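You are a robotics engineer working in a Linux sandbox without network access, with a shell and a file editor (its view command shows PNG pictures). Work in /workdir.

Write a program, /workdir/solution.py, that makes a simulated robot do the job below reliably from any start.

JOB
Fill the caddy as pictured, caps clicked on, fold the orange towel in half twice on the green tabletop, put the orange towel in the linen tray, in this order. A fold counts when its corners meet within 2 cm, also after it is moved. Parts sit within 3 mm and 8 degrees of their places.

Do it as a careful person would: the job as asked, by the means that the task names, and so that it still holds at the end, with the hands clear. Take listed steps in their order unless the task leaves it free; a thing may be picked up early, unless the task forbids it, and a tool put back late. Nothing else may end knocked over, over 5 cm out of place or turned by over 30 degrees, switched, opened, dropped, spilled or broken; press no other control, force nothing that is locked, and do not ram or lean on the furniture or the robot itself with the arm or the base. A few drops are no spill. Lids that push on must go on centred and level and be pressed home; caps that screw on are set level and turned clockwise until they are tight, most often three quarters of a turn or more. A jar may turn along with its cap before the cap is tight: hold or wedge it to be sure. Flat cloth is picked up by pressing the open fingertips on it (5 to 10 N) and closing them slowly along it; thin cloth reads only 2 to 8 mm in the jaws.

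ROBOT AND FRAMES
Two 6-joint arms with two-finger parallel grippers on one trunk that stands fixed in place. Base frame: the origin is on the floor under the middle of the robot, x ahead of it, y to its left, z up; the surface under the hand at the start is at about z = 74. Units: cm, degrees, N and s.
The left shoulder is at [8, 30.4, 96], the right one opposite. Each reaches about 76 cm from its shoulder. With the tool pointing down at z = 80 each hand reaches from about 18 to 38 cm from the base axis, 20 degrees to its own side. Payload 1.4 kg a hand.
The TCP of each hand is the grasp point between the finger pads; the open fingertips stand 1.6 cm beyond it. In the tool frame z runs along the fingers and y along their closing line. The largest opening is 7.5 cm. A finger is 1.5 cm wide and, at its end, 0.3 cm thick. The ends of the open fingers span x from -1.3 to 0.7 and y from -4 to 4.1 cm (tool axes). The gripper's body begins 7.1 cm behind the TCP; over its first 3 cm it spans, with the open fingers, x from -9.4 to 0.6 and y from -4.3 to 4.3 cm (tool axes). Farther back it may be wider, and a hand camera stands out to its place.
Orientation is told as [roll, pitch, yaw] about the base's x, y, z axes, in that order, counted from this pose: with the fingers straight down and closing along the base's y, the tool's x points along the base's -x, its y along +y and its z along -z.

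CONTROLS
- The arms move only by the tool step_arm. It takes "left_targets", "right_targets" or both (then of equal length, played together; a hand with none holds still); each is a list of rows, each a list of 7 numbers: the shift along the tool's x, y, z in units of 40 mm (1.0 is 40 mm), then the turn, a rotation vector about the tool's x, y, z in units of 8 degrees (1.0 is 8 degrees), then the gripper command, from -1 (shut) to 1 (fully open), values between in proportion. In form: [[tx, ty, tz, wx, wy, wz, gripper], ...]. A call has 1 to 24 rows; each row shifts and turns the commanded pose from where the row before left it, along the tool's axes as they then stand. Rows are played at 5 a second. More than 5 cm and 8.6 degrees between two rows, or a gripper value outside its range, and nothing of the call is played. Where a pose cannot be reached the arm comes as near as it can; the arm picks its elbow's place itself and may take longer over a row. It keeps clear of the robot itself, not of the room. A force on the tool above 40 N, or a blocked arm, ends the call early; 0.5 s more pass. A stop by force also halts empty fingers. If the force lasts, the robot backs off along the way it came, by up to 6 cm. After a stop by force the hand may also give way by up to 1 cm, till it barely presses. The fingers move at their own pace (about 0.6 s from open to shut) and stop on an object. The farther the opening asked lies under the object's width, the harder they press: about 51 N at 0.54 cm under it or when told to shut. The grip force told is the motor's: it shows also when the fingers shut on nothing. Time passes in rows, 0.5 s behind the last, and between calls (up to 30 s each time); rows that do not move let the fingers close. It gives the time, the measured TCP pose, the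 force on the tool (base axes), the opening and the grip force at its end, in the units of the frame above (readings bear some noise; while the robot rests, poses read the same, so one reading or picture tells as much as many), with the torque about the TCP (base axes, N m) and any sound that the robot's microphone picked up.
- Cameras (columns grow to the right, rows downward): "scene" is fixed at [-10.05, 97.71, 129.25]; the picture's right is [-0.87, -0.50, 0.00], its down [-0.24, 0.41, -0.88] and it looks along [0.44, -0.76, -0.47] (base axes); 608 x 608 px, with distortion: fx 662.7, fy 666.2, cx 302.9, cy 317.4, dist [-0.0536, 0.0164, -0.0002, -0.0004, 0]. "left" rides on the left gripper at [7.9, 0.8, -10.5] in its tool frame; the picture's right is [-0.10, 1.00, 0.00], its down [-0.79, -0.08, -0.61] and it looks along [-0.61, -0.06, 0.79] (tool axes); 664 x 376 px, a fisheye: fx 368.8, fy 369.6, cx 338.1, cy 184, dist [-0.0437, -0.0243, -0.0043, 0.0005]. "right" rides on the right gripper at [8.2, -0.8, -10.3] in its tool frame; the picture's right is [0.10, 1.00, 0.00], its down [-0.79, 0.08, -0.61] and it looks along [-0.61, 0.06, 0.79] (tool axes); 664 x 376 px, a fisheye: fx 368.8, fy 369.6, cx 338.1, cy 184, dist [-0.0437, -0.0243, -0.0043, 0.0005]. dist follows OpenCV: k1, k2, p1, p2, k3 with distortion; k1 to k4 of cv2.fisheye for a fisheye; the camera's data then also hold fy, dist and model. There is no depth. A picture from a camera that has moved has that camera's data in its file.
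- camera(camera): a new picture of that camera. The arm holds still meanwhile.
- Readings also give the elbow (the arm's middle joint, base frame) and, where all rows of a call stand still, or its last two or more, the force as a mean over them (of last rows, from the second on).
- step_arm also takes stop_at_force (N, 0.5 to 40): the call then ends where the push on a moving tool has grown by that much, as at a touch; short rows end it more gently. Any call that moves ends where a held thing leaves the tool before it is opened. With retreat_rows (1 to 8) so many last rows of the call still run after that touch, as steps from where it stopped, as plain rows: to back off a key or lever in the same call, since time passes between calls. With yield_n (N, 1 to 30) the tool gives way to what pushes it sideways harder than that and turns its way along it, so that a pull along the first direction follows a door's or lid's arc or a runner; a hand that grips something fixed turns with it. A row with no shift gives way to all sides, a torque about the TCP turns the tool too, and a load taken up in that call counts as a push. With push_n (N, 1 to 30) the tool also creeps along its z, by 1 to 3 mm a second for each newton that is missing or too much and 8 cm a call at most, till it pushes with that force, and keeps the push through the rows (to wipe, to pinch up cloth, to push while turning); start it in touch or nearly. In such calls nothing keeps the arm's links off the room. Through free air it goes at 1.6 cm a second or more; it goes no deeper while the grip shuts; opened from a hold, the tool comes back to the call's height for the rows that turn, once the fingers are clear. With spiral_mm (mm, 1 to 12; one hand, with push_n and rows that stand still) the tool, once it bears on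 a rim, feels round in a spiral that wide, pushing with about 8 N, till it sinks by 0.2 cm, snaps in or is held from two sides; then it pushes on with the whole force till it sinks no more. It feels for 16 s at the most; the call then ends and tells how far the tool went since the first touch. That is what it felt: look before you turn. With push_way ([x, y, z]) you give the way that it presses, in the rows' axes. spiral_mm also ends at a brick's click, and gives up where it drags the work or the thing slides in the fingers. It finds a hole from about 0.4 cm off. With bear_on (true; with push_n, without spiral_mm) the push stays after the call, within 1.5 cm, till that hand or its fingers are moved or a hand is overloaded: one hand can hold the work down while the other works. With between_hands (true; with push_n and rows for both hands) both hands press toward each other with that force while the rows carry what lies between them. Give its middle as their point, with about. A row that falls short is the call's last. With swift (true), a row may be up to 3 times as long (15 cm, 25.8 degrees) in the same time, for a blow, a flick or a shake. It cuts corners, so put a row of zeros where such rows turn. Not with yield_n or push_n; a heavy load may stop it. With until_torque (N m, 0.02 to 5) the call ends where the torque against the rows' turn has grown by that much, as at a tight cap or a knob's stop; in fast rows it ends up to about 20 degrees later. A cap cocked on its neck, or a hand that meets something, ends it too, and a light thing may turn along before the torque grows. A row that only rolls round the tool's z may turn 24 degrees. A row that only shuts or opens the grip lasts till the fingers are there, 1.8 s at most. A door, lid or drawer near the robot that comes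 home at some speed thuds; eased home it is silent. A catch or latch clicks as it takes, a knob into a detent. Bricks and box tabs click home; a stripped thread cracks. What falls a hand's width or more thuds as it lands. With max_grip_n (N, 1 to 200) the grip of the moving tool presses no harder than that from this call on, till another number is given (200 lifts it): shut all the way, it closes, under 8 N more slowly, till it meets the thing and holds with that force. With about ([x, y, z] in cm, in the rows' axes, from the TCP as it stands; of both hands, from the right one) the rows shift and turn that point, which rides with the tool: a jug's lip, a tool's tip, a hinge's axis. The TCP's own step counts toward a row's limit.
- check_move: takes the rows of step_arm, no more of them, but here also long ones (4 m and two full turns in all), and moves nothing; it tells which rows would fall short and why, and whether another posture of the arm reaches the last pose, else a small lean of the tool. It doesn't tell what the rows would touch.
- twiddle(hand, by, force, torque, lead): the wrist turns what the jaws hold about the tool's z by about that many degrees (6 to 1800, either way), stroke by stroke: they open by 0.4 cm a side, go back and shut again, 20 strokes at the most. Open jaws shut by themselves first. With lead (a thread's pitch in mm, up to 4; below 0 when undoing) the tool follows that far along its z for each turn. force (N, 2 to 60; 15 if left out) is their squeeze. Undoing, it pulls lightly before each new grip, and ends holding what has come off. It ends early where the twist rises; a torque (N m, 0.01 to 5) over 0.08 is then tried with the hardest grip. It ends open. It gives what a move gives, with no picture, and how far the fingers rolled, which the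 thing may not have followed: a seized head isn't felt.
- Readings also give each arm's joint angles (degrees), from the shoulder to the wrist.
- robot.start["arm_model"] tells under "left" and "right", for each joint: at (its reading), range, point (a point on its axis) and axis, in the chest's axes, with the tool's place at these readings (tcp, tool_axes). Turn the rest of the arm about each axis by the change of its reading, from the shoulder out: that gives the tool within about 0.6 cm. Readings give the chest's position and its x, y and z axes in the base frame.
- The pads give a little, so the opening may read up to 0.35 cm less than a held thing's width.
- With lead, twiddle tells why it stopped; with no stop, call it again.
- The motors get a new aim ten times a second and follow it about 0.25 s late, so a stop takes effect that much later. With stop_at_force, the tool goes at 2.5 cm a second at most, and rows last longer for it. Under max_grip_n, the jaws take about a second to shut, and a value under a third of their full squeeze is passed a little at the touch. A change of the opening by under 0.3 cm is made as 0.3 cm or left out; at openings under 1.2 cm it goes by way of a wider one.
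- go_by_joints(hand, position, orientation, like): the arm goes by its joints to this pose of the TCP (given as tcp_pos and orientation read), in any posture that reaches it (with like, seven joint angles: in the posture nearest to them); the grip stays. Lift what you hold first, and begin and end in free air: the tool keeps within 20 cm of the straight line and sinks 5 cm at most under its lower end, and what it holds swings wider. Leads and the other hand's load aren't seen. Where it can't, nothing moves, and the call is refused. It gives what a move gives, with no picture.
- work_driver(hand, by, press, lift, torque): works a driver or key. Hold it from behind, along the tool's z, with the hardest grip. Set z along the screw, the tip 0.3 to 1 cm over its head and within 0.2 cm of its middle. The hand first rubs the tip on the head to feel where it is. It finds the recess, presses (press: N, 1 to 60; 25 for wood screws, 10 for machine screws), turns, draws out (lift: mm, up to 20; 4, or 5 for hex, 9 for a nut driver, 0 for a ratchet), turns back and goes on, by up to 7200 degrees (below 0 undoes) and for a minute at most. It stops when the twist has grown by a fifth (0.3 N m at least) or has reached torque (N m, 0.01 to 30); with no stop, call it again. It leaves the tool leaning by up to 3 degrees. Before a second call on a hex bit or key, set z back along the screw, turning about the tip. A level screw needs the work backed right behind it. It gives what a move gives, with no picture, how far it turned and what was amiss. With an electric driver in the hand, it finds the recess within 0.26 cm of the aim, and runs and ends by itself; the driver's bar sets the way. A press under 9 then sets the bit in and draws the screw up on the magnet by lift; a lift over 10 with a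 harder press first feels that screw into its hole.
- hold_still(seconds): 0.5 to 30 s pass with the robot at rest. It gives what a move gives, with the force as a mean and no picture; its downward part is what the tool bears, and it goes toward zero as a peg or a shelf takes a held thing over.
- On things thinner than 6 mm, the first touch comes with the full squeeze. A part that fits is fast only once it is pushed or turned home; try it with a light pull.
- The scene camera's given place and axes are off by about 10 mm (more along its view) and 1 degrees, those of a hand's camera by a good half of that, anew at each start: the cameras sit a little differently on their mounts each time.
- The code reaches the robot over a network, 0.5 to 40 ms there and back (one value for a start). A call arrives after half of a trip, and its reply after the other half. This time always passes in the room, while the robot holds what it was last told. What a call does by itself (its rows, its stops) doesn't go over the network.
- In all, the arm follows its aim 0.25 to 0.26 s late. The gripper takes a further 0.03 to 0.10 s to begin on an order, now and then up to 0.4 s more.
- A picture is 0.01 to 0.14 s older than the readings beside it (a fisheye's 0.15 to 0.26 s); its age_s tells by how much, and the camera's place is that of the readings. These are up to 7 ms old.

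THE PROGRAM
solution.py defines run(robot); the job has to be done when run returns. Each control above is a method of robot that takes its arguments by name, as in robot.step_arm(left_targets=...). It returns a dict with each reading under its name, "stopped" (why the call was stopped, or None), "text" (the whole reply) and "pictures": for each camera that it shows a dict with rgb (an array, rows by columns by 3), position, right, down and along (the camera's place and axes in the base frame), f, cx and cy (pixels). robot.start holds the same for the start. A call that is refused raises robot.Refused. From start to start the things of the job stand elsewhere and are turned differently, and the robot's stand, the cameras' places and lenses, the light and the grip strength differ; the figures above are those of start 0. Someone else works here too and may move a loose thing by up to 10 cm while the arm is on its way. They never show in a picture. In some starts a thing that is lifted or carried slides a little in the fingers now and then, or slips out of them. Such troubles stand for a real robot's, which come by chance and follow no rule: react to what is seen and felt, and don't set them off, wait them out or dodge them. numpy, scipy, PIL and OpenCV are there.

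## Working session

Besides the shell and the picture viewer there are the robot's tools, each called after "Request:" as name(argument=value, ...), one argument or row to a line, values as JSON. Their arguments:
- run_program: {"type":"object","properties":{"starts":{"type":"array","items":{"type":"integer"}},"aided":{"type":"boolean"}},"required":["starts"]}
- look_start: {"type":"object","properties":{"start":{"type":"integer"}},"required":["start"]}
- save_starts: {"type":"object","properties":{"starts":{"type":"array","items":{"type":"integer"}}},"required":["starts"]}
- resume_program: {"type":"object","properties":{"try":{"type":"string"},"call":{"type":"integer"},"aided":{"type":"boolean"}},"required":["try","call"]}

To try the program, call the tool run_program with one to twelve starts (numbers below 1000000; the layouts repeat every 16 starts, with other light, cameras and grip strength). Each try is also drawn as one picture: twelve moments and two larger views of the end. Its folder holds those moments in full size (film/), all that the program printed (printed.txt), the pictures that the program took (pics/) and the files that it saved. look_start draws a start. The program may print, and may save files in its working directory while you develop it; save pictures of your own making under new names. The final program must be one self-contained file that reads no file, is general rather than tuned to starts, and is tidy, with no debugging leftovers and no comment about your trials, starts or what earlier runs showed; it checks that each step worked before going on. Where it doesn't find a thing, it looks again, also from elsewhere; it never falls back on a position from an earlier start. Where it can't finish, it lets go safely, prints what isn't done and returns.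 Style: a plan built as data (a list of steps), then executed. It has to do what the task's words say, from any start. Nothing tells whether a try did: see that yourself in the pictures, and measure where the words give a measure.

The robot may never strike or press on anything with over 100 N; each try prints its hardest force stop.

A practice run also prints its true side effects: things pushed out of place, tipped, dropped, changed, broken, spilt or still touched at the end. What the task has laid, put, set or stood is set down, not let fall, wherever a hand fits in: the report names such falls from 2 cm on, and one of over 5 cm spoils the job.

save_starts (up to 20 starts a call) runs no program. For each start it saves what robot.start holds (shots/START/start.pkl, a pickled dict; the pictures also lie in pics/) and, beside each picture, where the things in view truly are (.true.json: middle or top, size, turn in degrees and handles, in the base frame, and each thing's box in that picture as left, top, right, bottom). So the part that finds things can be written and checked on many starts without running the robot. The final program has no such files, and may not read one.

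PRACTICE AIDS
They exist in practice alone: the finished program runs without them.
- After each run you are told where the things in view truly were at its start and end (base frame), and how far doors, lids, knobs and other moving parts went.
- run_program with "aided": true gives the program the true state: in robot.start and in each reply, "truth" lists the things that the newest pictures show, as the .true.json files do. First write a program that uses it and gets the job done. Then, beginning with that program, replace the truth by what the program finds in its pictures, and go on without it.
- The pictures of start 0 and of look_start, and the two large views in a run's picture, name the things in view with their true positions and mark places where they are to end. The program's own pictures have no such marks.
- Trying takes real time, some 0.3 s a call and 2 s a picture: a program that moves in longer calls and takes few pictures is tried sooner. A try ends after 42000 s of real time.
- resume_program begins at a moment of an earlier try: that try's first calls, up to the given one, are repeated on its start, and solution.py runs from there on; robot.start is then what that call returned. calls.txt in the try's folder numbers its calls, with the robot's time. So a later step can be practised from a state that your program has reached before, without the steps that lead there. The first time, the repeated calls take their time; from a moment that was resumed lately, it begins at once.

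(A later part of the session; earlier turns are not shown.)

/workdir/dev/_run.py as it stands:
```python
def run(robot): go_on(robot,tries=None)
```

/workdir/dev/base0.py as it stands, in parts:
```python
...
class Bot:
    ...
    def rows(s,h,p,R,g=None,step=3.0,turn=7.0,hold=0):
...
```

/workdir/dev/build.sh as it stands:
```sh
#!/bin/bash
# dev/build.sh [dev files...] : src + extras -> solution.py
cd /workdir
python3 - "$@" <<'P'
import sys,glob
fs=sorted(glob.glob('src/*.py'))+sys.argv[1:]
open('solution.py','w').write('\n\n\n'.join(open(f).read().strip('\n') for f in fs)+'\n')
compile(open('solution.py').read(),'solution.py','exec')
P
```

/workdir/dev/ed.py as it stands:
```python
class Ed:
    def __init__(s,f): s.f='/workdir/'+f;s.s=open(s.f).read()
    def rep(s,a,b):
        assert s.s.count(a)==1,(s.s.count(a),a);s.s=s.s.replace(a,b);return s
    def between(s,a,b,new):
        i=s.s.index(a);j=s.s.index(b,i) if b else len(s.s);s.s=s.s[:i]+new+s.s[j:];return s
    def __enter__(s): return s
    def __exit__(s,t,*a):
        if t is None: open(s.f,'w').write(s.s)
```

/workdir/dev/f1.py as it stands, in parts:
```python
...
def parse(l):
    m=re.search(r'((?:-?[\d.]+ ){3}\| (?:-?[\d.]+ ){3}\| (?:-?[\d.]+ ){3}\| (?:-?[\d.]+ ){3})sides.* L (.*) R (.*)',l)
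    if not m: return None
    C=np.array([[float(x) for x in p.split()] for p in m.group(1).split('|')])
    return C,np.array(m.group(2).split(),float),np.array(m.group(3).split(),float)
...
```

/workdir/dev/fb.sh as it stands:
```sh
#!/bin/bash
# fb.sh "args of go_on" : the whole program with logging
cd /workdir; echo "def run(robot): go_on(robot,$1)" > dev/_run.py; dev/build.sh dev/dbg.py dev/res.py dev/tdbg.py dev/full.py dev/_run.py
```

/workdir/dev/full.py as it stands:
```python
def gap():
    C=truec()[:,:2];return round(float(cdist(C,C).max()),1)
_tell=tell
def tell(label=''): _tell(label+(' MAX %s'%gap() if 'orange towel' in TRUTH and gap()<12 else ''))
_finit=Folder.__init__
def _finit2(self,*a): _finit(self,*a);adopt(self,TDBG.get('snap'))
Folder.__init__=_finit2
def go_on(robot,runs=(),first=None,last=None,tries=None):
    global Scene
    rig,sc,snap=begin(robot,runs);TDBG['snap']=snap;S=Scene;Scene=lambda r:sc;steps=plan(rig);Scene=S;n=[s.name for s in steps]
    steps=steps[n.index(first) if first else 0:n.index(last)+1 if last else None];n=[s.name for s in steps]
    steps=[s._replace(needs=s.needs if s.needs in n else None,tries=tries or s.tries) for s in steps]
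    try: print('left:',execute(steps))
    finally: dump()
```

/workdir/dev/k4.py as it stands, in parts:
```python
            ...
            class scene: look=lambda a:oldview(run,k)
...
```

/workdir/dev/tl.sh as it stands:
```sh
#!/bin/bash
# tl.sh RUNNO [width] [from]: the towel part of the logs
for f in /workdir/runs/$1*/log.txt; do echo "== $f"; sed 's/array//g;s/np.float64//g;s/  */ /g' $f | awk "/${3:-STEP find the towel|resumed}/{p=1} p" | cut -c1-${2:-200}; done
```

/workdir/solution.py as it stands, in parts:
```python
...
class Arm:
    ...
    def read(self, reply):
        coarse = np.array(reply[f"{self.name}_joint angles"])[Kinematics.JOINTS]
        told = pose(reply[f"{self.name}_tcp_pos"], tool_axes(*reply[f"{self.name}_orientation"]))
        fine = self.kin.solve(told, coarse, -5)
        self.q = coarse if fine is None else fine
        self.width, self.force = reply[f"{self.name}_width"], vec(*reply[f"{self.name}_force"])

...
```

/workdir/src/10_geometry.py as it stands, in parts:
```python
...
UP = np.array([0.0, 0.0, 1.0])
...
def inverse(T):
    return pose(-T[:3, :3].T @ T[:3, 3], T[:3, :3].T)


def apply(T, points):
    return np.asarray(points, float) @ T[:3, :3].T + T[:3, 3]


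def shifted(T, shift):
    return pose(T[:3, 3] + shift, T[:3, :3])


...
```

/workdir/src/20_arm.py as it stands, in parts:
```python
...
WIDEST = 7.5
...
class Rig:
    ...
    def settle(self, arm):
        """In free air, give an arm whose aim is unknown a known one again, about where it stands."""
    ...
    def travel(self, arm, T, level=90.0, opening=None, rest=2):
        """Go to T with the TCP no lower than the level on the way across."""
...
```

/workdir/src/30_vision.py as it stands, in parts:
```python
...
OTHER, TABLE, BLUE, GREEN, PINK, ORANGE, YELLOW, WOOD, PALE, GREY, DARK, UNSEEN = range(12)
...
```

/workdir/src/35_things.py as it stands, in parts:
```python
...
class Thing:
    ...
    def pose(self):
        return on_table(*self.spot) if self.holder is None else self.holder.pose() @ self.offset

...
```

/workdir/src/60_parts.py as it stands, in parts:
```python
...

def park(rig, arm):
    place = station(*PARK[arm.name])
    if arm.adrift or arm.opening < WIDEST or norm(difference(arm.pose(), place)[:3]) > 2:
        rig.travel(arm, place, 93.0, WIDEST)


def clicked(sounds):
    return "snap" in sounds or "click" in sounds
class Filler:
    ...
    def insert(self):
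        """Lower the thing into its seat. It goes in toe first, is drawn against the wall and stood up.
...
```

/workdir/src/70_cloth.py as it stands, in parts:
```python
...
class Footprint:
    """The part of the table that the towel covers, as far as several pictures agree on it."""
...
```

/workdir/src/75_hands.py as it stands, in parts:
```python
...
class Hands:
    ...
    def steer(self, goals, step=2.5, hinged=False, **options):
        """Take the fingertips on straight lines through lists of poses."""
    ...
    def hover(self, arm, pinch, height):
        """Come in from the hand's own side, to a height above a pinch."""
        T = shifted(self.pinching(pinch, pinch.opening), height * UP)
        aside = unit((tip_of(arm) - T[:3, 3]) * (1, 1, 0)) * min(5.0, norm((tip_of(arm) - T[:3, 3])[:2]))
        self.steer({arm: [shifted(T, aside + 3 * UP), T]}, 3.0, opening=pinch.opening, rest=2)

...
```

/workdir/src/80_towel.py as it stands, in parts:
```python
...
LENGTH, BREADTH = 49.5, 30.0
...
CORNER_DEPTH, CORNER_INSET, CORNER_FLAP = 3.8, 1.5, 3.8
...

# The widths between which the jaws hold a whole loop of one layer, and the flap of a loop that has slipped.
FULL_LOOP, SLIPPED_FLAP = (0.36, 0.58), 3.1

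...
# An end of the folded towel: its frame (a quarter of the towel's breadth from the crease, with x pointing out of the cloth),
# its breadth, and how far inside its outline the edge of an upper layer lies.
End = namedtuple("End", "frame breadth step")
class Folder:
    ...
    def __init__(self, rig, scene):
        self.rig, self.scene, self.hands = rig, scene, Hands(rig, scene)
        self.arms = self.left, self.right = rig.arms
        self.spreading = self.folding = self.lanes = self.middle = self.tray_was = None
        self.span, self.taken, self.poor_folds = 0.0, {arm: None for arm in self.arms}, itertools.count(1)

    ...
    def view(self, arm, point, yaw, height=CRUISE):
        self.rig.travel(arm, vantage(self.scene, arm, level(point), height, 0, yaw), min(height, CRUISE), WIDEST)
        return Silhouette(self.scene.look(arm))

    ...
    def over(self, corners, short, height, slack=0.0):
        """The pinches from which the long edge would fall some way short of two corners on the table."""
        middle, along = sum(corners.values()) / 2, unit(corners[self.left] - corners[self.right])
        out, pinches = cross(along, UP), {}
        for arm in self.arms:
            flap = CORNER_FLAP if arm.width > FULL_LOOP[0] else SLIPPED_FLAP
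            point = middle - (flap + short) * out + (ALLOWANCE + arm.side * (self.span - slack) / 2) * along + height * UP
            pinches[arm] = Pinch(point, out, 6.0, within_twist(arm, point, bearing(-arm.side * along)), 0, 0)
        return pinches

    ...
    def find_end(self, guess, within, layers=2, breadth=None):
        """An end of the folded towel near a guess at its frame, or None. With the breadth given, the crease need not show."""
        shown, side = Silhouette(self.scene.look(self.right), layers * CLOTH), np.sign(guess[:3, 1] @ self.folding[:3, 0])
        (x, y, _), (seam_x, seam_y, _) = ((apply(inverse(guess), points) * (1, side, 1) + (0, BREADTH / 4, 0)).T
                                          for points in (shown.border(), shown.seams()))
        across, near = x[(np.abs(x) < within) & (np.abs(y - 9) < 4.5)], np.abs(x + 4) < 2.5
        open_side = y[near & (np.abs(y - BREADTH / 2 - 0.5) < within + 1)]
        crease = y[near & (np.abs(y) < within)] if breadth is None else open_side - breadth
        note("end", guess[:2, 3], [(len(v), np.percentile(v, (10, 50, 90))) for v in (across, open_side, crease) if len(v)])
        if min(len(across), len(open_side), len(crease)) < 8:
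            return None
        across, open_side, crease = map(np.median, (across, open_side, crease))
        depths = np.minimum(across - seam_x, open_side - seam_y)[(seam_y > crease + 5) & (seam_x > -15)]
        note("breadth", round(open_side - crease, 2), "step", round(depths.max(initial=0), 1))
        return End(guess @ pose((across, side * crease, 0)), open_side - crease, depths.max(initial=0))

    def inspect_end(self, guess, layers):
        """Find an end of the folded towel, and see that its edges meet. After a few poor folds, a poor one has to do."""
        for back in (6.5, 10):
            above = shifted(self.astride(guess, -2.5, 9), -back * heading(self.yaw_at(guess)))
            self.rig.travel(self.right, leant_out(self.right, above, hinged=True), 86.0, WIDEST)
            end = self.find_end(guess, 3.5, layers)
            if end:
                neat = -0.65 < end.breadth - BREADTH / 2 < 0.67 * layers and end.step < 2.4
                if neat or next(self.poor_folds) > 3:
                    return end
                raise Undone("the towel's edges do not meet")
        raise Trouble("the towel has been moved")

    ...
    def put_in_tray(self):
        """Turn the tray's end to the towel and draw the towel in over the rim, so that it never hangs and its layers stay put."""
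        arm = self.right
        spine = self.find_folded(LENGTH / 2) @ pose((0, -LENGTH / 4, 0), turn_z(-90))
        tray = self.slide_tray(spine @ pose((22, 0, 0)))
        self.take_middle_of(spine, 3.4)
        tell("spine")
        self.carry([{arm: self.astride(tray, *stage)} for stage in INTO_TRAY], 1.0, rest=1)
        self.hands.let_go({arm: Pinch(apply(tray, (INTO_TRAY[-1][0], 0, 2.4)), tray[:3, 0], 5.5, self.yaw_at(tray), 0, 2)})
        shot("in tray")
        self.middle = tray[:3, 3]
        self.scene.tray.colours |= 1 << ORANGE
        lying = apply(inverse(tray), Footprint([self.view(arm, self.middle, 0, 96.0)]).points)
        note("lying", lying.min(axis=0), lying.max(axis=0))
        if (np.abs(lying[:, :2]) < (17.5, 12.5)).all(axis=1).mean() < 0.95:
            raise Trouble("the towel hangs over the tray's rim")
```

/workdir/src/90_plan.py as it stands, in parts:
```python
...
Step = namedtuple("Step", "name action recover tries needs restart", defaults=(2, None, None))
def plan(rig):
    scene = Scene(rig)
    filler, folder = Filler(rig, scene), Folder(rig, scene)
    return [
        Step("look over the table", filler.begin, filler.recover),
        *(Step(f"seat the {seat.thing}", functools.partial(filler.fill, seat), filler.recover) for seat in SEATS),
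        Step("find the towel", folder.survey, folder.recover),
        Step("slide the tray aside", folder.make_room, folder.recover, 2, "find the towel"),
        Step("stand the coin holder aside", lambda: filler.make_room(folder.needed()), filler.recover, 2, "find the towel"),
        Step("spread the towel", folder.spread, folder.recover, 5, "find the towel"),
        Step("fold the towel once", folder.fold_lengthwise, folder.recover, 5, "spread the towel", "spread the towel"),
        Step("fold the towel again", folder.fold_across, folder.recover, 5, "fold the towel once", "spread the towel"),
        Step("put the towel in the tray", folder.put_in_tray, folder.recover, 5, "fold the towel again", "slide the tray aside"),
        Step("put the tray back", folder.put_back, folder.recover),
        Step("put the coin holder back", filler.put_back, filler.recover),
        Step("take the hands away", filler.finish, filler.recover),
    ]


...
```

```bash
cd /workdir && python3 - <<'E'
import sys;sys.path.insert(0,'dev')
from ed import Ed
with Ed('src/80_towel.py') as e:
    e.rep('''# The widths between which the jaws hold a whole loop of one layer, and the flap of a loop that has slipped.
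FULL_LOOP, SLIPPED_FLAP = (0.36, 0.58), 3.1''','''# The widths between which the jaws hold a whole loop of one layer, and the flap of a loop that has slipped or is creased.
FULL_LOOP, SHORT_FLAP = (0.36, 0.58), 3.0''')
    e.rep("{arm: None for arm in self.arms}, itertools.count(1)","{arm: None for arm in self.arms}, 0")
    e.rep("flap = CORNER_FLAP if arm.width > FULL_LOOP[0] else SLIPPED_FLAP","flap = CORNER_FLAP if arm.width > FULL_LOOP[0] and not self.poor_folds else SHORT_FLAP")
    e.rep("[(seam_y > crease + 5) & (seam_x > -15)]","[(seam_y > open_side - 3.3) & (seam_x > -15)]")
    e.rep("# its breadth, and how far inside its outline the edge of an upper layer lies.","# its breadth, and how far inside its corner the edge of an upper layer lies.")
    e.rep("After a few poor folds, a poor one has to do.","Each poor fold makes it less strict.")
    e.rep('''                neat = -0.65 < end.breadth - BREADTH / 2 < 0.67 * layers and end.step < 2.4
                if neat or next(self.poor_folds) > 3:
                    return end
                raise''','''                excess = end.breadth - BREADTH / 2
                if max(-0.65 - excess, excess - 0.67 * layers, end.step - 2.5) < 0.6 * self.poor_folds:
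                    return end
                self.poor_folds += 1
                raise''')
    e.rep('''        self.scene.tray.colours |= 1 << ORANGE
        lying = apply(inverse(tray), Footprint([self.view(arm, self.middle, 0, 96.0)]).points)
''','''        self.scene.tray.colours |= 1 << ORANGE

    def check_in_tray(self):
        lying = apply(inverse(self.scene.tray.pose()), Footprint([self.view(self.right, self.middle, 0, 96.0)]).points)
''')
with Ed('src/90_plan.py') as e:
    e.rep('folder.spread, folder.recover, 5,','folder.spread, folder.recover, 8,')
    e.rep('''        Step("put the tray back"''','''        Step("see that the towel lies in the tray", folder.check_in_tray, folder.recover, 2, "put the towel in the tray"),
        Step("put the tray back"''')
with Ed('src/75_hands.py') as e:
    e.rep("self.steer({arm: [shifted(T, aside + 3 * UP), T]}","self.steer({arm: [*filter(arm.reaches, [shifted(T, aside + 3 * UP)]), T]}")
with Ed('src/60_parts.py') as e:
    e.rep('''        rig.travel(arm, place, 93.0, WIDEST)
''','''        rig.travel(arm, place, 93.0, WIDEST)
        arm.adrift = True
        rig.settle(arm)
''')
    e.rep('''def park(rig, arm):
''','''def park(rig, arm):
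    """Take a hand out of the way, and aim it afresh, since its aim drifts over many rows."""
''')
E
grep -n "TRAY" src/35_things.py src/40_scene.py | head; cat src/60_parts.py
```

```text
src/35_things.py:66:TRAY = [Piece([(x * (14 + r * math.cos(a)), y * (9 + r * math.sin(a)), z) for r, z in ((1.35, 0), (1.5, 4.4))
src/35_things.py:102:               Thing("coin holder", HOLDER, 180, ROUGH_HOLDER), Thing("coin", COIN, 180), Thing("tray", TRAY, 180)]
src/40_scene.py:170:            return search(view, TRAY, centre, reach, np.arange(-90, 90, 8), 0.9)
# ---------------------------------------------------------------- filling the caddy

SURVEY = [(36, 28, 96, 0, 0), (22, 46, 98, 0, 0), (23, 14, 98, 0, 0), (30, 40, 98, 0, 80), (30, 22, 98, 0, -70),
          (40, 50, 96, -10, 0), (42, 8, 96, -10, 0), (28, 22, 98, 0, 95), (24, 54, 98, 5, 35), (26, 4, 96, 0, -30)]
PARK = {"left": (30, 44, 99, -10, 0), "right": (28, -42, 99, -10, 0)}
PECKS = [0, -0.1, 0.1, 0, -0.22, 0.22, 0]

# The toe's way in: how far it is drawn past its place, how far it dips under the rim, and the share of the lean.
TOE_FIRST = [(-0.38, 0.1, 1), (-0.33, 0.4, 1), (-0.1, 0.45, 1), (0.13, 0.48, 1), (0.33, 0.5, 1),
             (0.33, 0.55, 0.75), (0.28, 0.62, 0.5), (0.22, 0.7, 0.25), (0.15, 0.82, 0)]

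# A seat: what goes in, onto what and where, how it is taken, how far below the rim it ends, the point of its
# bottom that goes in first, the lean (degrees about x and y) that makes that point the lowest, the way it is
# then drawn against the wall, and whether it clicks.
Seat = namedtuple("Seat", "thing base at grip depth toe lean draw clicks", defaults=((0, 0, 0),) * 3 + (False,))


def station(x, y, z, pitch, yaw):
    return pose((x, y, z), tool_axes(0, pitch, yaw))


def park(rig, arm):
    """Take a hand out of the way, and aim it afresh, since its aim drifts over many rows."""
    place = station(*PARK[arm.name])
    if arm.adrift or arm.opening < WIDEST or norm(difference(arm.pose(), place)[:3]) > 2:
        rig.travel(arm, place, 93.0, WIDEST)
        arm.adrift = True
        rig.settle(arm)


def clicked(sounds):
    return "snap" in sounds or "click" in sounds


class Filler:
    """Takes the loose parts with the left hand and seats them."""

    def __init__(self, rig, scene):
        self.rig, self.scene, self.arm = rig, scene, rig.left
        self.seat = self.thing = self.base = self.hold = self.home = self.holder_was = None

    def begin(self):
        park(self.rig, self.rig.right)
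        self.survey()

    def finish(self):
        for arm in self.rig.arms:
            park(self.rig, arm)

    def look(self, wanted=None):
        view = self.scene.look(self.arm)
        for thing in self.scene.held_by(self.arm):
            if not self.is_holding():
                raise Trouble(f"the {thing.name} has left the fingers")
            self.scene.measure_held(view, thing)
        return self.scene.update(view, wanted)

    def is_holding(self):
        return self.arm.width > max(0.07, self.hold.width - 0.6) and self.arm.width < self.hold.width + 0.35

    def survey(self, wanted=None, least=3):
        """Look over the table from one place after another, and closely at each hint, until the things are found."""
        scene, arm = self.scene, self.arm
        places = [station(*place) for place in SURVEY if arm.reaches(station(*place))]
        for count in range(24):
            missing = [thing for thing in wanted or scene.things.values() if not thing.found and thing is not scene.tray]
            if count >= least and not missing:
                return
            if count == max(least, 1):
                scene.glance()
            hinted = [thing.holder or thing for thing in missing if (thing.holder or thing).hints]
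            if count >= least and hinted and count % 3 < 2:
                spot = hinted[0].hints.pop(0)
                hinted[0].hints = [other for other in hinted[0].hints if norm((other - spot)[:2]) > 3]
                try:
                    place = vantage(scene, arm, vec(*spot[:2], TABLE_Z + hinted[0].height / 2), CRUISE + 2, -15)
                except Trouble:
                    continue
            elif places:
                place = places.pop(0)
            else:
                continue
            self.rig.travel(arm, place, 93.0, WIDEST)
            self.look()

    def fill(self, seat):
        """Seat a part, starting over when it was moved, has slipped or does not go in."""
        self.seat, self.thing, self.base = seat, self.scene.things[seat.thing], self.scene.things[seat.base]
        if self.base is not self.scene.caddy and not self.base.seated:
            raise Trouble(f"the {self.base.name} is not in its place")
        tried, staged = [], False
        for _ in range(8):
            self.survey([self.thing, self.base], 0)
            if not (self.thing.found and self.base.found):
                raise Trouble(f"the {self.thing.name} is not to be found")
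            try:
                rim = seat.depth * UP
                ways_in = [pose(rim + 3 * UP), self.leant(rim + UP, 1), self.leant(rim - 0.5 * UP, 1)]
                hold = choose_hold(self.scene, self.arm, self.thing, seat.grip, self.base,
                                   self.base.pose() @ pose(seat.at), ways_in, tried)
                if hold is None or (hold.cost > 3.0 and not staged):
                    staged = True
                    self.stage(tried)
                    continue
                self.take(hold, tried)
                self.bring()
                self.insert()
                fast = seat.clicks and self.press()
                self.release(self.base, pose(seat.at))
                self.check(fast)
                return
            except Trouble as trouble:
                print(f"{self.thing.name}: {trouble}")
                self.recover()
        raise Trouble(f"the {self.thing.name} would not go into its place")

    def stage(self, tried):
        """Move a thing that no one grip can take to its seat to where it is easier to get at."""
        spots = free_spots(self.scene, self.thing)[::3]
        self.carry([on_table(*spot[:2], yaw) for spot, yaw in zip(spots, (0, 30, -30, 60, -60, 0))], tried)

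    def carry(self, places, tried):
        """Set the thing down at the first of some places that the hand can take it to, and return that place."""
        for place in places:
            hold = choose_hold(self.scene, self.arm, self.thing, self.seat.grip, self.scene.caddy, place, [pose(4 * UP)], tried)
            if hold is not None:
                self.take(hold, tried)
                self.home = None, None, place @ pose(R=self.upright())
                self.set_down()
                tried.clear()
                return place
        raise Trouble("the hand has no room to take it")

    def shift_holder(self, places):
        """Stand the coin's holder at one of some places, and see that it is there."""
        self.seat, self.thing, self.base = ASIDE, self.scene.things[ASIDE.thing], self.scene.caddy
        tried = []
        for _ in range(6):
            self.survey([self.thing], 0)
            if not self.thing.found:
                break
            try:
                goal = self.carry(places, tried)[:3, 3]
                self.rig.travel(self.arm, vantage(self.scene, self.arm, goal, CRUISE - 2), CRUISE - 2, WIDEST)
                if self.spots(self.thing) and norm(self.thing.pose()[:3, 3] - goal) < 2:
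                    return
            except Trouble as trouble:
                print(f"{self.thing.name}: {trouble}")
                self.recover()
        raise Trouble(f"the {self.thing.name} could not be moved")

    def make_room(self, needed):
        """Stand the coin's holder aside if it is near some points of the table."""
        holder = self.scene.things[ASIDE.thing]
        if self.scene.things["coin"].holder is not holder:
            holder.shape = holder.rough = EMPTY_HOLDER
        self.survey([holder], 0)
        if holder.found and np.linalg.norm(needed - holder.pose()[:3, 3], axis=1).min() < 7:
            self.holder_was = holder.pose() if self.holder_was is None else self.holder_was
            self.shift_holder(out_of_the_way(self.scene, holder, needed))

    def put_back(self):
        if self.holder_was is not None:
            park(self.rig, self.rig.right)
            self.shift_holder([self.holder_was])

    def take(self, hold, tried):
        """Close in on the thing, looking at each stage, grip it and lift it."""
        rig, scene, arm, thing, grip = self.rig, self.scene, self.arm, self.thing, self.seat.grip
        self.hold = hold
        planned = thing.pose()
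        tried.append((planned @ hold.pick)[:3, :3])
        _, pitch, yaw = tool_angles(tried[-1])
        rig.travel(arm, vantage(scene, arm, apply(planned, (0, 0, thing.height / 2)), CRUISE, pitch, yaw), CRUISE, WIDEST)
        for stage, rise in enumerate((thing.height - grip.height + 2.2, 0.0, 0.0)):
            if not self.spots(thing) and (not thing.found or (stage == 0 and len(tried) < 3)):
                raise Trouble("it does not show where it was")
            drift = difference(thing.pose(), planned)
            if norm(drift[:3]) > 1.2 or norm(drift[3:]) > 0.2:
                tried.clear()
                raise Trouble("it has been moved")
            target = shifted(thing.pose() @ hold.pick, rise * UP)
            if stage == 0:
                rig.travel(arm, target, CRUISE, hold.opening)
            elif stage == 1:
                rig.move(arm, target, 1.0, rest=2)
            else:
                rig.trim(arm, target, within=0.12)
                rig.trim(arm, target, within=0.3)
        rig.set_jaws([arm], 0.0, rest=5, max_grip_n=grip.force)
        note("took", arm.width, vec(*hold.gaps, hold.cost), tool_angles(arm.pose()[:3, :3]), tool_angles((self.base.pose() @ hold.place)[:3, :3]), apply(inverse(arm.pose()), thing.pose()[:3, 3]) - inverse(hold.pick)[:3, 3])
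        if self.seat is ASIDE and abs(arm.width - HOLDER_FOOT) < 0.3:
            self.hold = hold._replace(width=HOLDER_FOOT)
        if not self.is_holding():
            if thing.holder is None:
                scene.forget(thing, thing.spot.copy(), 0.4, 4.0)
            raise Trouble("the fingers missed it")
        self.home = thing.holder, thing.offset, thing.pose()
        offset = inverse(arm.pose()) @ thing.pose()
        if thing.period:
            across = max((sign * axis for axis in offset[:3, :2].T for sign in (1, -1)), key=lambda axis: axis[1])
            offset = nudged(offset, np.r_[0, 0, 0, cross(across, vec(0, 1, 0))])
        offset[1, 3] -= apply(offset, (0, 0, grip.height))[1]
        thing.put_on(arm, offset)
        rig.move(arm, shifted(arm.pose(), 3 * UP), 1.0, rest=2)
        self.look()

    def spots(self, thing):
        """Look, and tell whether the thing showed."""
        if thing.holder is None or thing.holder.name == "coin holder":
            return (thing.holder or thing) in self.look(thing.holder or thing)
        view = self.scene.look(self.arm)
        unmasked = view.copy()
        self.scene.update(view)
        unmasked.pose = view.pose
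        return self.scene.measure_seated(unmasked, thing)

    def carrying_level(self):
        return max(CRUISE, CRUISE - 2.5 + self.arm.pose()[2, 3] - self.thing.pose()[2, 3])

    def leant(self, shift, leaning):
        """The thing's pose in its seat's frame, for a shift of its toe and a share of its lean."""
        return pose(vec(*self.seat.toe) + shift, rot(np.radians(self.seat.lean) * leaning)) @ pose(-vec(*self.seat.toe))

    def upright(self):
        """How the thing will be turned in its seat."""
        R = (self.hold.place @ inverse(self.hold.pick))[:3, :3]
        return R if self.thing.name == "coin" else turn_z(bearing(R[:, 0]))

    def hand_for(self, shift, leaning=0.0):
        seated = self.base.pose() @ pose(self.seat.at) @ self.leant(shift, leaning) @ pose(R=self.upright())
        return seated @ inverse(self.thing.offset)

    def foot(self):
        """Where the thing is, from its seat."""
        return apply(inverse(self.base.pose()), self.thing.pose()[:3, 3]) - self.seat.at

    def lower(self, shift, leaning=0.0, step=0.4, rest=0):
        self.rig.creep(self.arm, self.hand_for(shift, leaning), self.thing.offset[:3, 3], step, rest=rest)

    def bring(self):
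        self.rig.travel(self.arm, self.hand_for((0, 0, self.seat.depth + 3.0)), self.carrying_level())
        self.look(self.scene.caddy)

    def insert(self):
        """Lower the thing into its seat. It goes in toe first, is drawn against the wall and stood up.

        Where it meets the rim, lift it, look again and try a little aside. A touch from below turns the wrist
        forward, so what is not drawn in is offered a little short.
        """
        arm, rim, way = self.arm, self.seat.depth * UP, vec(*self.seat.draw)
        probe, short = max(-0.1, self.seat.depth - 1.5) * UP, 0.0 if way.any() else -0.2
        for peck in PECKS:
            aside = vec(short, peck, 0)
            start = aside - 0.38 * way + rim
            self.lower(start + UP, 1, 0.7, rest=2)
            self.look()
            self.lower(start + 0.35 * UP, 1)
            if way.any():
                poses = [self.hand_for(aside + slide * way + rim - dip * UP, lean) for slide, dip, lean in TOE_FIRST]
                self.rig.play({arm: arm.along(poses + [self.hand_for(aside + 0.08 * way + probe)])}, rest=2)
            else:
                self.rig.trim(arm, self.hand_for(start + 0.15 * UP), self.thing.offset[:3, 3], 0.16)
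                self.lower(aside + probe, step=0.3, rest=2)
            self.look()
            x, y, z = self.foot()
            note("peck", aside, "seen", self.foot(), round(tilt_of(self.thing.pose()), 1), arm.force)
            sunk, tilt = self.seat.depth - z, tilt_of(self.thing.pose() @ pose(R=self.upright().T))
            if sunk > 0.9 or (sunk > 0.45 and math.hypot(x, y) < 0.5 and tilt < 4):
                if probe[2] > 0:
                    self.lower(vec(x, y, -0.1))
                return
            short = float(np.clip(short - 0.15 * np.sign(x) * (abs(x) > 0.45), -0.5, 0.2))
            self.lower(aside + rim + 1.8 * UP, step=0.8)
        raise Trouble("it does not go in")

    def press(self):
        """Press straight down, harder and harder. Returns whether it clicked."""
        rig, arm = self.rig, self.arm
        rig.heard, rest = "", arm.here
        rig.set_jaws([arm], 0.0, max_grip_n=45)
        try:
            for push in (8, 14, 20, 25, 30, 34):
                rig.play({arm: [rest] * 2}, push=-push * UP, rest=2)
                note("press", push, self.foot(), arm.force, rig.heard)
                if clicked(rig.heard):
                    break
            rig.play({arm: [rest] * 3})
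        except Stopped as stop:
            print(f"{self.thing.name}: {stop}")
        return clicked(rig.heard)

    def release(self, holder, offset):
        self.thing.put_on(holder, offset)
        self.rig.set_jaws([self.arm], min(WIDEST, self.arm.width + 0.7), rest=3)
        self.rig.rise(self.arm, max(CRUISE, self.arm.pose()[2, 3] + 5))

    def check(self, fast):
        """See that the thing sits in its place. One that lies on the rim stays known as it lies there."""
        thing = self.thing
        middle = apply(thing.pose(), (0, 0, thing.height / 2))
        for pitch, yaw in ((-15, 0), (-10, -45), (-10, 45)):
            self.rig.travel(self.arm, vantage(self.scene, self.arm, middle, CRUISE, pitch, yaw), CRUISE, WIDEST)
            if self.spots(thing):
                x, y, z = self.foot()
                note("check", self.foot(), round(tilt_of(thing.pose()), 1), thing.offset[:3, 0], fast)
                astray = math.hypot(x, y) > 0.35 + 0.3 * self.seat.depth or z > 0.2 + 0.23 * self.seat.depth
                if not fast and (astray or tilt_of(thing.pose()) > 6):
                    raise Trouble("it sits askew")
                break
        else:  #D
            note("check failed")
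        if self.seat.clicks and not fast:
            raise Trouble("it has not clicked")
        thing.put_on(self.base, pose(self.seat.at), seated=True)

    def set_down(self):
        """Put what the hand holds where it is at home."""
        rig, arm, thing = self.rig, self.arm, self.thing
        holder, offset, place = self.home
        try:
            rig.travel(arm, shifted(place @ inverse(thing.offset), 4 * UP), self.carrying_level())
            self.scene.measure_held(self.scene.look(arm), thing)
            rig.move(arm, shifted(place @ inverse(thing.offset), -0.15 * UP), 0.5, rest=1)
        except Trouble as trouble:
            print(f"{thing.name}: {trouble}")
        if holder is None:
            self.scene.forget(thing, (*thing.pose()[:2, 3], bearing(thing.pose()[:3, 0])), 0.4, 4.0)
        self.release(holder, offset)

    def recover(self):
        """Leave the hand empty and high. What it still holds is set down where it came from."""
        rig, arm, thing = self.rig, self.arm, self.thing
        if self.scene.held_by(arm) and self.is_holding():
            self.set_down()
            return
        if self.scene.held_by(arm):
            thing.hints = [vec(*thing.pose()[:2, 3], 0)]
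            thing.lose()
        rig.set_jaws([arm], max(arm.width, self.hold.opening) if self.hold else WIDEST)
        rig.rise(arm, CRUISE)


BOTTLE_GRIP = Grip(6.6, PAD, {None: 3.8}, 20, 1.2, -10)
CAP_GRIP = Grip(1.3, PAD, {None: 2.7}, 25, 1.0, -10)
ASIDE = Seat("coin holder", None, None, Grip(1.1, PAD + (0, 0, 0.3), {0: 0.9}, 15, 1.8, -5), 0.0)
SEATS = [*(Seat(f"{name} bottle", "caddy", (*at, FLOOR), BOTTLE_GRIP, 2.57, (-1.89, 0, 0), (0, -9, 0), (-1, 0, 0))
           for name, at in RINGS.items()),
         *(Seat(f"{name} cap", f"{name} bottle", (0, 0, COLLAR), CAP_GRIP, 1.16, (-0.95, 0, 0), (0, -9, 0), (1, 0, 0), True)
           for name in RINGS),
         Seat("soap", "caddy", (*SOAP_DISH, FLOOR), Grip(2.3, PAD, {0: 5.0, 90: 3.4}, 15, 1.0, -28), 0.87,
              (-1.7, 2.5, 0), (-8, -12.5, 0), (-1, 0.7, 0)),
         Seat("brush", "caddy", (*BRUSH_DISH, FLOOR), Grip(2.3, PAD, {0: 6.4, 90: 2.4}, 15, 1.0, -28), 0.87,
              (-1.2, 3.2, 0), (-6.3, -17, 0), (-1, 0.7, 0)),
         Seat("mug", "caddy", (*MUG_RING, FLOOR), Grip(5.6, PAD, {None: 4.85}, 12, 1.2, -20), 1.57,
              (-2.15, 0, 0), (0, -7, 0), (-1, 0, 0)),
         Seat("coin", "caddy", (*SLOT, FLOOR + 1.3), Grip(0.0, PAD + (0.4, 0, 1.05), {0: 0.2}, 15, 1.0, -15), 1.22)]
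```

```bash
cd /workdir && dev/fb.sh "tries=None" && python3 -c "import ast;ast.parse(open('solution.py').read())"; df -h /workdir | tail -1
```

```text
/dev/vda        252G  4.6G   77G   6% /
```

Request:
run_program(
  starts=[73,76,78,79],
  aided=true,
)

```text
start 73: the program ran to its end; ended at 1049 s after 611 calls; force stops 0; side effects: none; picture: runs/089_start73/film.png
truly, at the start (base frame, cm): shampoo bottle middle [40.2, 43.5, 79.1], turned 6.0 degrees; shower gel bottle middle [48.3, 29.9, 79.1], turned -89.0 degrees; conditioner bottle middle [35.6, 6.2, 79.1], turned -2.0 degrees; tooth mug middle [32.8, 23.7, 77.5], turned -169.0 degrees; guest soap middle [33.2, 34.1, 75.1], turned 139.0 degrees; small nail brush middle [60.2, 14.0, 75.2], turned -20.0 degrees; shower coin middle [41.4, 9.9, 75.8], turned -120.0 degrees; blue bottle cap middle [33.7, 46.8, 75.0], turned -160.0 degrees; green bottle cap middle [60.0, 48.8, 75.0], turned 14.0 degrees; pink bottle cap middle [41.3, 49.5, 75.0], turned -52.0 degrees; orange towel middle [52.8, -15.2, 76.1], its own corners [[53.4, -9.4, 74.2], [59.2, -24.7, 74.3], [51.0, -27.8, 75.4], [49.1, -2.6, 74.3]], 25% lying open; green tabletop top [62.0, -6.0, 74.0], turned 90.0 degrees; kit basket top [53.8, -43.5, 74.4], turned -77.0 degrees; token holder middle [41.6, 9.8, 74.7], turned -120.0 degrees
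truly, at the end (base frame, cm): shampoo bottle middle [63.1, 38.7, 79.9], turned -4.0 degrees; shower gel bottle middle [63.2, 32.6, 79.9], turned -91.0 degrees; conditioner bottle middle [63.2, 26.4, 79.9], turned 24.0 degrees; tooth mug middle [56.8, 39.3, 78.3], turned -149.0 degrees; guest soap middle [56.7, 33.2, 75.9], turned 91.0 degrees; small nail brush middle [56.8, 26.5, 76.0], turned -89.0 degrees; shower coin middle [63.2, 21.9, 76.1], turned -89.0 degrees; blue bottle cap middle [63.1, 38.7, 84.9], turned -177.0 degrees; green bottle cap middle [63.2, 32.6, 84.9], turned 5.0 degrees; pink bottle cap middle [63.2, 26.4, 84.9], turned -73.0 degrees; orange towel middle [52.8, -43.4, 75.6], its own corners [[39.2, -40.0, 75.4], [38.9, -39.8, 76.0], [40.6, -39.2, 76.5], [39.7, -39.5, 74.8]], 27% lying open; green tabletop top [62.0, -6.0, 74.0], turned 90.0 degrees; kit basket top [53.8, -43.7, 74.4], turned -78.0 degrees; linen tray middle [53.8, -43.7, 76.2], turned -78.0 degrees; shower caddy middle [59.9, 31.5, 75.7], turned -89.0 degrees; token holder middle [41.3, 10.2, 74.7], turned -120.0 degrees
blue cap: it has been moved
brush: the left hand cannot reach [58.7 25.5 85.8]
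brush: the left hand cannot reach [58.6 25.6 86.1]
brush: it does not go in
brush: the left hand cannot reach [58.6 25.5 83.7]
brush: the left hand cannot reach [58.6 25.3 85.8]
left: []

start 76: the program ran to its end; ended at 983 s after 590 calls; force stops 0; side effects: kit stand tipped; picture: runs/089_start76/film.png
truly, at the start (base frame, cm): shampoo bottle middle [28.2, -6.1, 79.1], turned 131.0 degrees; shower gel bottle middle [21.8, 31.4, 79.1], turned -20.0 degrees; conditioner bottle middle [22.7, 44.1, 79.1], turned -147.0 degrees; tooth mug middle [35.7, 23.8, 77.5], turned 44.0 degrees; guest soap middle [30.1, 35.9, 75.1], turned -178.0 degrees; small nail brush middle [37.3, -1.3, 75.2], turned 174.0 degrees; shower coin middle [46.7, 1.6, 75.8], turned -109.0 degrees; blue bottle cap middle [22.4, 23.8, 75.0], turned -30.0 degrees; green bottle cap middle [24.7, 17.0, 75.0], turned -99.0 degrees; pink bottle cap middle [53.0, 41.3, 75.0], turned 118.0 degrees; orange towel middle [40.5, -23.9, 76.1], its own corners [[37.6, -18.9, 74.2], [50.9, -28.2, 74.3], [46.0, -35.7, 75.1], [27.9, -13.4, 74.3]], 26% lying open; green tabletop top [52.0, -16.0, 74.0], turned 90.0 degrees; kit basket top [46.3, -58.1, 74.4], turned -71.0 degrees; shower caddy middle [50.0, 21.5, 75.7], turned -90.0 degrees; token holder middle [46.9, 1.5, 74.7], turned -109.0 degrees; leaflet middle [71.0, 19.4, 87.3], turned -94.0 degrees
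truly, at the end (base frame, cm): shampoo bottle middle [53.3, 28.7, 79.9], turned 158.0 degrees; shower gel bottle middle [53.2, 22.4, 79.9], turned -81.0 degrees; conditioner bottle middle [53.2, 16.2, 79.9], turned -167.0 degrees; tooth mug middle [46.9, 29.3, 78.3], turned 53.0 degrees; guest soap middle [46.8, 23.2, 75.9], turned 90.0 degrees; small nail brush middle [46.8, 16.4, 76.1], turned -90.0 degrees; shower coin middle [53.1, 11.7, 76.1], turned -90.0 degrees; blue bottle cap middle [53.3, 28.7, 84.9], turned 59.0 degrees; green bottle cap middle [53.2, 22.4, 84.9], turned -49.0 degrees; pink bottle cap middle [53.2, 16.2, 84.9], turned 97.0 degrees; orange towel middle [45.7, -58.7, 75.6], its own corners [[32.0, -56.4, 75.2], [32.0, -55.7, 76.2], [32.9, -55.1, 76.6], [32.3, -56.1, 74.7]], 27% lying open; green tabletop top [52.0, -16.0, 74.0], turned 90.0 degrees; kit basket top [46.2, -58.3, 74.4], turned -72.0 degrees; token holder middle [45.3, 39.1, 74.8], turned 88.0 degrees; linen tray middle [46.2, -58.3, 76.2], turned -72.0 degrees; shower caddy middle [49.9, 21.5, 75.7], turned -90.0 degrees
green bottle: it does not show where it was
green bottle: the arm did not follow
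green bottle: the arm did not follow
blue cap: it does not show where it was
coin: it sits askew
coin holder: stopped in row 10 (left hand): the held thing left the tool; the commanded pose is now the measured one
coin holder: the hand has no room to take it
coin holder: the hand has no room to take it
coin holder: the hand has no room to take it
coin holder: the hand has no room to take it
coin holder: the hand has no room to take it
put the coin holder back: the coin holder could not be moved
coin holder: the hand has no room to take it
coin holder: the hand has no room to take it
coin holder: the hand has no room to take it
coin holder: the hand has no room to take it
coin holder: the hand has no room to take it
coin holder: the hand has no room to take it
put the coin holder back: the coin holder could not be moved
left: ['put the coin holder back']

start 78: the program ran to its end; ended at 1434 s after 868 calls; force stops 0; side effects: none; picture: runs/089_start78/film.png
truly, at the start (base frame, cm): shampoo bottle middle [21.0, 9.4, 79.1], turned -25.0 degrees; shower gel bottle middle [34.8, 35.1, 79.1], turned -176.0 degrees; conditioner bottle middle [28.2, 45.8, 79.1], turned 91.0 degrees; tooth mug middle [43.0, 56.7, 77.5], turned -165.0 degrees; guest soap middle [26.1, 33.6, 75.1], turned -32.0 degrees; small nail brush middle [27.0, 23.9, 75.2], turned -105.0 degrees; shower coin middle [27.5, 15.0, 75.8], turned -54.0 degrees; blue bottle cap middle [23.1, 54.5, 75.0], turned 53.0 degrees; green bottle cap middle [27.1, 39.9, 75.0], turned 134.0 degrees; pink bottle cap middle [34.9, 26.1, 75.0], turned 161.0 degrees; orange towel middle [45.5, -6.3, 76.1], its own corners [[43.7, -0.8, 74.2], [54.9, -12.7, 74.3], [48.3, -18.8, 75.2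], [37.2, 3.9, 74.3]], 26% lying open; green tabletop top [47.0, -1.0, 74.0], turned 90.0 degrees; kit basket top [42.3, -44.5, 74.4], turned -66.0 degrees; token holder middle [27.7, 15.1, 74.7], turned -54.0 degrees; shower caddy middle [45.0, 36.5, 75.7], turned -90.0 degrees; leaflet middle [67.3, 34.0, 87.3], turned -85.0 degrees
truly, at the end (base frame, cm): shampoo bottle middle [48.2, 43.8, 79.9], turned 30.0 degrees; shower gel bottle middle [48.3, 37.5, 79.9], turned 180.0 degrees; conditioner bottle middle [48.4, 31.3, 79.9], turned 77.0 degrees; tooth mug middle [42.0, 44.4, 78.3], turned -174.0 degrees; guest soap middle [41.8, 38.3, 75.9], turned -90.0 degrees; small nail brush middle [41.9, 31.6, 76.1], turned -90.0 degrees; shower coin middle [48.2, 26.9, 76.1], turned -90.0 degrees; blue bottle cap middle [48.2, 43.8, 84.9], turned 45.0 degrees; green bottle cap middle [48.3, 37.5, 84.9], turned 133.0 degrees; pink bottle cap middle [48.4, 31.3, 84.9], turned 162.0 degrees; orange towel middle [41.8, -44.1, 75.6], its own corners [[28.2, -42.2, 75.6], [28.0, -42.6, 76.7], [29.1, -41.7, 76.6], [28.3, -42.3, 75.0]], 26% lying open; green tabletop top [47.0, -1.0, 74.0], turned 90.0 degrees; kit basket top [42.1, -44.6, 74.4], turned -67.0 degrees; linen tray middle [42.1, -44.6, 76.2], turned -67.0 degrees; shower caddy middle [45.0, 36.6, 75.7], turned -90.0 degrees; token holder middle [27.2, 15.3, 74.7], turned -54.0 degrees
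blue bottle: it does not show where it was
blue bottle: it does not show where it was
blue bottle: the arm did not follow
soap: it does not go in
fold the towel again: the towel's edges do not meet
left: []

start 79: the program ran to its end; ended at 1554 s after 898 calls; force stops 0; side effects: none; picture: runs/089_start79/film.png
truly, at the start (base frame, cm): shampoo bottle middle [39.3, 37.6, 79.1], turned -32.0 degrees; shower gel bottle middle [27.0, 47.1, 79.1], turned 113.0 degrees; conditioner bottle middle [40.3, 49.6, 79.1], turned -78.0 degrees; tooth mug middle [30.5, 37.0, 77.5], turned -167.0 degrees; guest soap middle [26.8, 3.6, 75.1], turned -59.0 degrees; small nail brush middle [25.6, 23.9, 75.2], turned -86.0 degrees; shower coin middle [37.3, 20.4, 75.8], turned -89.0 degrees; blue bottle cap middle [28.8, 12.5, 75.0], turned 46.0 degrees; green bottle cap middle [51.6, 3.2, 75.0], turned 12.0 degrees; pink bottle cap middle [36.2, 13.8, 75.0], turned 152.0 degrees; orange towel middle [44.2, -14.5, 76.1], its own corners [[42.1, -9.2, 74.2], [54.1, -20.2, 74.3], [48.1, -26.5, 75.5], [35.1, -5.1, 74.3]], 25% lying open; green tabletop top [52.0, -6.0, 74.0], turned 90.0 degrees; kit basket top [50.1, -52.0, 74.4], turned -100.0 degrees; token holder middle [37.5, 20.4, 74.7], turned -89.0 degrees; shower caddy middle [50.0, 31.5, 75.7], turned -90.0 degrees; leaflet middle [69.1, 22.9, 87.3], turned -87.0 degrees
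truly, at the end (base frame, cm): shampoo bottle middle [53.2, 38.7, 79.9], turned -34.0 degrees; shower gel bottle middle [53.3, 32.5, 79.9], turned 92.0 degrees; conditioner bottle middle [53.2, 26.3, 79.9], turned -99.0 degrees; tooth mug middle [46.9, 39.3, 78.3], turned -165.0 degrees; guest soap middle [46.7, 33.3, 75.9], turned 91.0 degrees; small nail brush middle [46.8, 26.5, 76.1], turned 90.0 degrees; shower coin middle [53.3, 21.9, 76.1], turned -90.0 degrees; blue bottle cap middle [53.2, 38.7, 84.9], turned 97.0 degrees; green bottle cap middle [53.3, 32.5, 84.9], turned 32.0 degrees; pink bottle cap middle [53.2, 26.3, 84.9], turned 172.0 degrees; orange towel middle [49.2, -51.4, 75.6], its own corners [[39.1, -42.3, 74.7], [39.2, -43.1, 76.7], [38.5, -42.3, 76.1], [38.5, -42.4, 75.5]], 26% lying open; green tabletop top [52.0, -6.0, 74.0], turned 90.0 degrees; kit basket top [49.8, -52.0, 74.4], turned -101.0 degrees; shower caddy middle [49.9, 31.5, 75.7], turned -90.0 degrees; linen tray middle [49.8, -52.0, 76.2], turned -101.0 degrees; token holder middle [37.3, 20.7, 74.7], turned -89.0 degrees
mug: it has been moved
fold the towel again: the towel's edges do not meet
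spread the towel: the arm did not follow
left: []
```

```bash
cd /workdir; python3 dev/f3.py 089; python3 dev/f1.py | grep 089; grep -h "breadth\|## " runs/089_start7[89]/log.txt | cut -c1-120; grep "ASTRAY" runs/089*/log.txt | cut -c1-330; dev/tl.sh 089_start76 200 "STEP put the coin" | head; grep -A3 "STEP stand the coin" runs/089_start76/log.txt
```

```text
runs/089_start73/log.txt
  across         along  0.8  1.7 -0.2  lat -0.2 -0.3 -0.4  up  0.6  1.2  1.8  xy 1.9 3d 2.1
  patted         along  0.8  1.7 -0.1  lat -0.2 -0.3 -0.4  up  0.6  1.1  1.7  xy 1.8 3d 2.0
  spine          along  0.8  1.6 -0.2  lat -0.2 -0.2 -0.3  up  0.6  1.2  1.8  xy 1.8 3d 2.0
  in tray        along  0.5  0.8 -0.9  lat -0.4 -0.2  0.1  up  0.6  1.3  1.7  xy 1.7 3d 1.9
runs/089_start76/log.txt
  across         along  0.5  0.3 -0.6  lat  0.1  0.5  0.4  up  0.6  1.3  2.1  xy 1.1 3d 2.2
  patted         along  0.5  0.3 -0.6  lat  0.1  0.6  0.5  up  0.6  1.3  2.0  xy 1.2 3d 2.1
  spine          along  0.5  0.4 -0.5  lat  0.2  0.6  0.7  up  0.6  1.3  1.9  xy 1.2 3d 2.1
  in tray        along  0.3  0.1 -1.0  lat -0.2  0.5  0.8  up  0.5  1.5  1.9  xy 1.6 3d 2.3
runs/089_start78/log.txt
  across         along  0.4  1.4 -0.4  lat  0.3 -0.7 -0.3  up  0.6  1.7  1.6  xy 1.8 3d 2.3
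  patted         along  0.4  1.4 -0.3  lat  0.3 -0.6 -0.1  up  0.6  1.7  1.7  xy 1.8 3d 2.3
  spine          along  0.4  1.3 -0.5  lat  0.3 -0.5 -0.1  up  0.5  1.7  1.6  xy 1.8 3d 2.2
  in tray        along -0.0  0.3 -1.1  lat  0.2 -0.1  0.3  up  0.6  1.7  1.6  xy 1.5 3d 2.0
runs/089_start79/log.txt
  across         along  1.3  0.8  0.1  lat -0.1  0.4 -1.0  up  0.8  1.2  2.1  xy 1.6 3d 2.3
  patted         along  1.2  0.7  0.1  lat -0.1  0.4 -0.9  up  0.8  1.2  2.0  xy 1.4 3d 2.2
  spine          along  1.2  0.8  0.1  lat -0.1  0.3 -0.9  up  0.8  1.2  2.0  xy 1.4 3d 2.2
  in tray        along  0.6  0.6 -0.2  lat -0.2 -0.0 -0.8  up  0.8  1.4  2.0  xy 1.1 3d 2.2
089_start73 | w 0.42/0.42 held(out -1.7 al 1.8 z 0.1) short 4.0 -> out -0.2 al 1.0 z 1.3 flap 3.9 | w 0.44/0.42 held(out 0.7 al -0.7 z 0.2) short 3.8 -> out 0.5 al 1.2 z 2.0 flap 4.3 idx 0 1
089_start76 | w 0.37/0.36 held(out -1.0 al 1.4 z 2.0) short 3.5 -> out 0.2 al 0.5 z 0.8 flap 3.5 | w 0.44/0.42 held(out -0.6 al -0.6 z 0.3) short 3.8 -> out 0.4 al 1.6 z 1.4 flap 4.1 idx 0 1
089_start78 | w 0.35/0.25 held(out -0.6 al -0.9 z 2.2) short 3.6 -> out -6.4 al 0.7 z 3.3 flap -2.8 | w 0.42/0.42 held(out -0.5 al -0.9 z 0.0) short 3.9 -> out -5.8 al 1.2 z 1.5 flap -1.9 idx 3 2
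089_start78 | w 0.42/0.42 held(out -0.7 al 1.4 z -0.1) short 3.3 -> out 0.1 al 0.7 z 1.8 flap 3.6 | w 0.42/0.42 held(out -0.5 al -0.6 z 1.3) short 3.2 -> out 0.2 al 1.1 z 1.4 flap 3.4 idx 0 1
089_start79 | w 0.40/0.36 held(out 0.5 al 0.1 z 1.1) short 3.6 -> out -0.5 al 1.3 z 1.5 flap 3.1 | w 0.32/0.32 held(out -0.5 al 0.6 z 0.6) short 2.8 -> out -0.6 al 1.2 z 1.0 flap 2.1 idx 3 2
089_start79 | w 0.44/0.40 held(out 0.4 al 1.7 z 0.0) short 3.8 -> out -0.2 al 1.2 z 1.6 flap 3.9 | w 0.36/0.36 held(out -0.6 al -0.1 z 0.0) short 3.0 -> out 1.2 al 1.3 z 1.2 flap 4.2 idx 3 2
  [3 c12] ## blue bottle: it does not show where it was
  [4 c15] ## blue bottle: it does not show where it was
  [6 c20] ## blue bottle: the arm did not follow
  [75 c221] ## soap: it does not go in
  [174 c632] breadth 14.17 step 3.0
  [174 c632] ## fold the towel again: the towel's edges do not meet
  [203 c789] breadth 15.27 step 0.0
  [204 c791] breadth 15.1 step 0.0
  [205 c799] breadth 15.27 step 0.0
  [206 c801] breadth 15.27 step 0.0
  [207 c810] breadth 14.8 step 1.3
  [211 c824] breadth 15.82 step 0.0
  [220 c866] ## left: []
  [68 c196] ## mug: it has been moved
  [143 c511] breadth 14.97 step 0.0
  [144 c513] breadth 14.3 step 1.2
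  [144 c513] ## fold the towel again: the towel's edges do not meet
  [169 c636] ## spread the towel: the arm did not follow
  [201 c819] breadth 15.0 step 0.0
  [202 c821] breadth 14.73 step 0.0
  [203 c829] breadth 15.0 step 0.0
  [204 c831] breadth 15.0 step 3.3
  [205 c840] breadth 15.19 step 0.0
  [209 c854] breadth 15.66 step 0.0
  [218 c896] ## left: []
runs/089_start76/log.txt:  [11 c33] ASTRAY ["left hand out of reach, approached as far as the arm can: row 4 (row 4: the arm would meet the robot's body; short by 0.2 cm and 6.0 degrees)"] [array([ -4.85,   3.97,  -2.32,  -1.1 , -11.16, -72.38])]
runs/089_start76/log.txt:  [11 c33] ASTRAY ["left hand out of reach, approached as far as the arm can: row 1 (row 1: the arm would meet the robot's body; short by 0.3 cm and 6.0 degrees)"] [array([ -5.11,   3.93,  -2.35,  -0.39, -11.84, -77.65])]
runs/089_start76/log.txt:  [158 c567] ASTRAY [] [array([ 27.02,  19.66, -11.3 ,  -6.52,   4.88,  26.1 ])]
runs/089_start78/log.txt:  [6 c20] ASTRAY ["left hand out of reach, approached as far as the arm can: row 6 (row 6: the arm would meet the robot's body; short by 0.5 cm and 0.0 degrees)"] [array([-0.31,  1.13,  1.17, -2.05, -0.43,  0.29])]
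runs/089_start79/log.txt:  [169 c636] ASTRAY ["left hand out of reach, approached as far as the arm can: row 2 (row 2: the arm would meet the robot's body; short by 0.8 cm and 1.0 degrees)"] [array([ 0.56,  3.44,  1.22, -0.33,  0.47,  0.24])]
== /workdir/runs/089_start76/log.txt
 [154 c554] STEP put the coin holder back
 [157 c562] took 2.94 [3.8 7.3 0.27] [ -0.4 -10.51 -18.13] [ 0. -10. -0.33] [-0.05 0.03 -0.07]
 [158 c567] REPLY t 954.8 {'heard': 'thud', 'stopped in row 10 (left hand)': 'the held thing left the tool; the commanded pose is now the measured one'}
 [158 c567] ASTRAY [] [([ 27.02, 19.66, -11.3 , -6.52, 4.88, 26.1 ])]
 [158 c567] ## coin holder: stopped in row 10 (left hand): the held thing left the tool; the commanded pose is now the measured one
 [159 c573] ## coin holder: the hand has no room to take it
 [159 c573] ## coin holder: the hand has no room to take it
 [159 c573] ## coin holder: the hand has no room to take it
 [159 c573] ## coin holder: the hand has no room to take it
  [109 c315] STEP stand the coin holder aside
  [112 c321] took 2.94 [7.09 3.46 0.28] [  0.11  -9.7  -19.65] [  0.   -10.    -0.29] [-0.01  0.03 -0.14]
  [115 c333] STEP spread the towel
  [119 c345] corners left [ 29. -14.] [([29.0, -14.1], 0.3, -28, 12)]
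```

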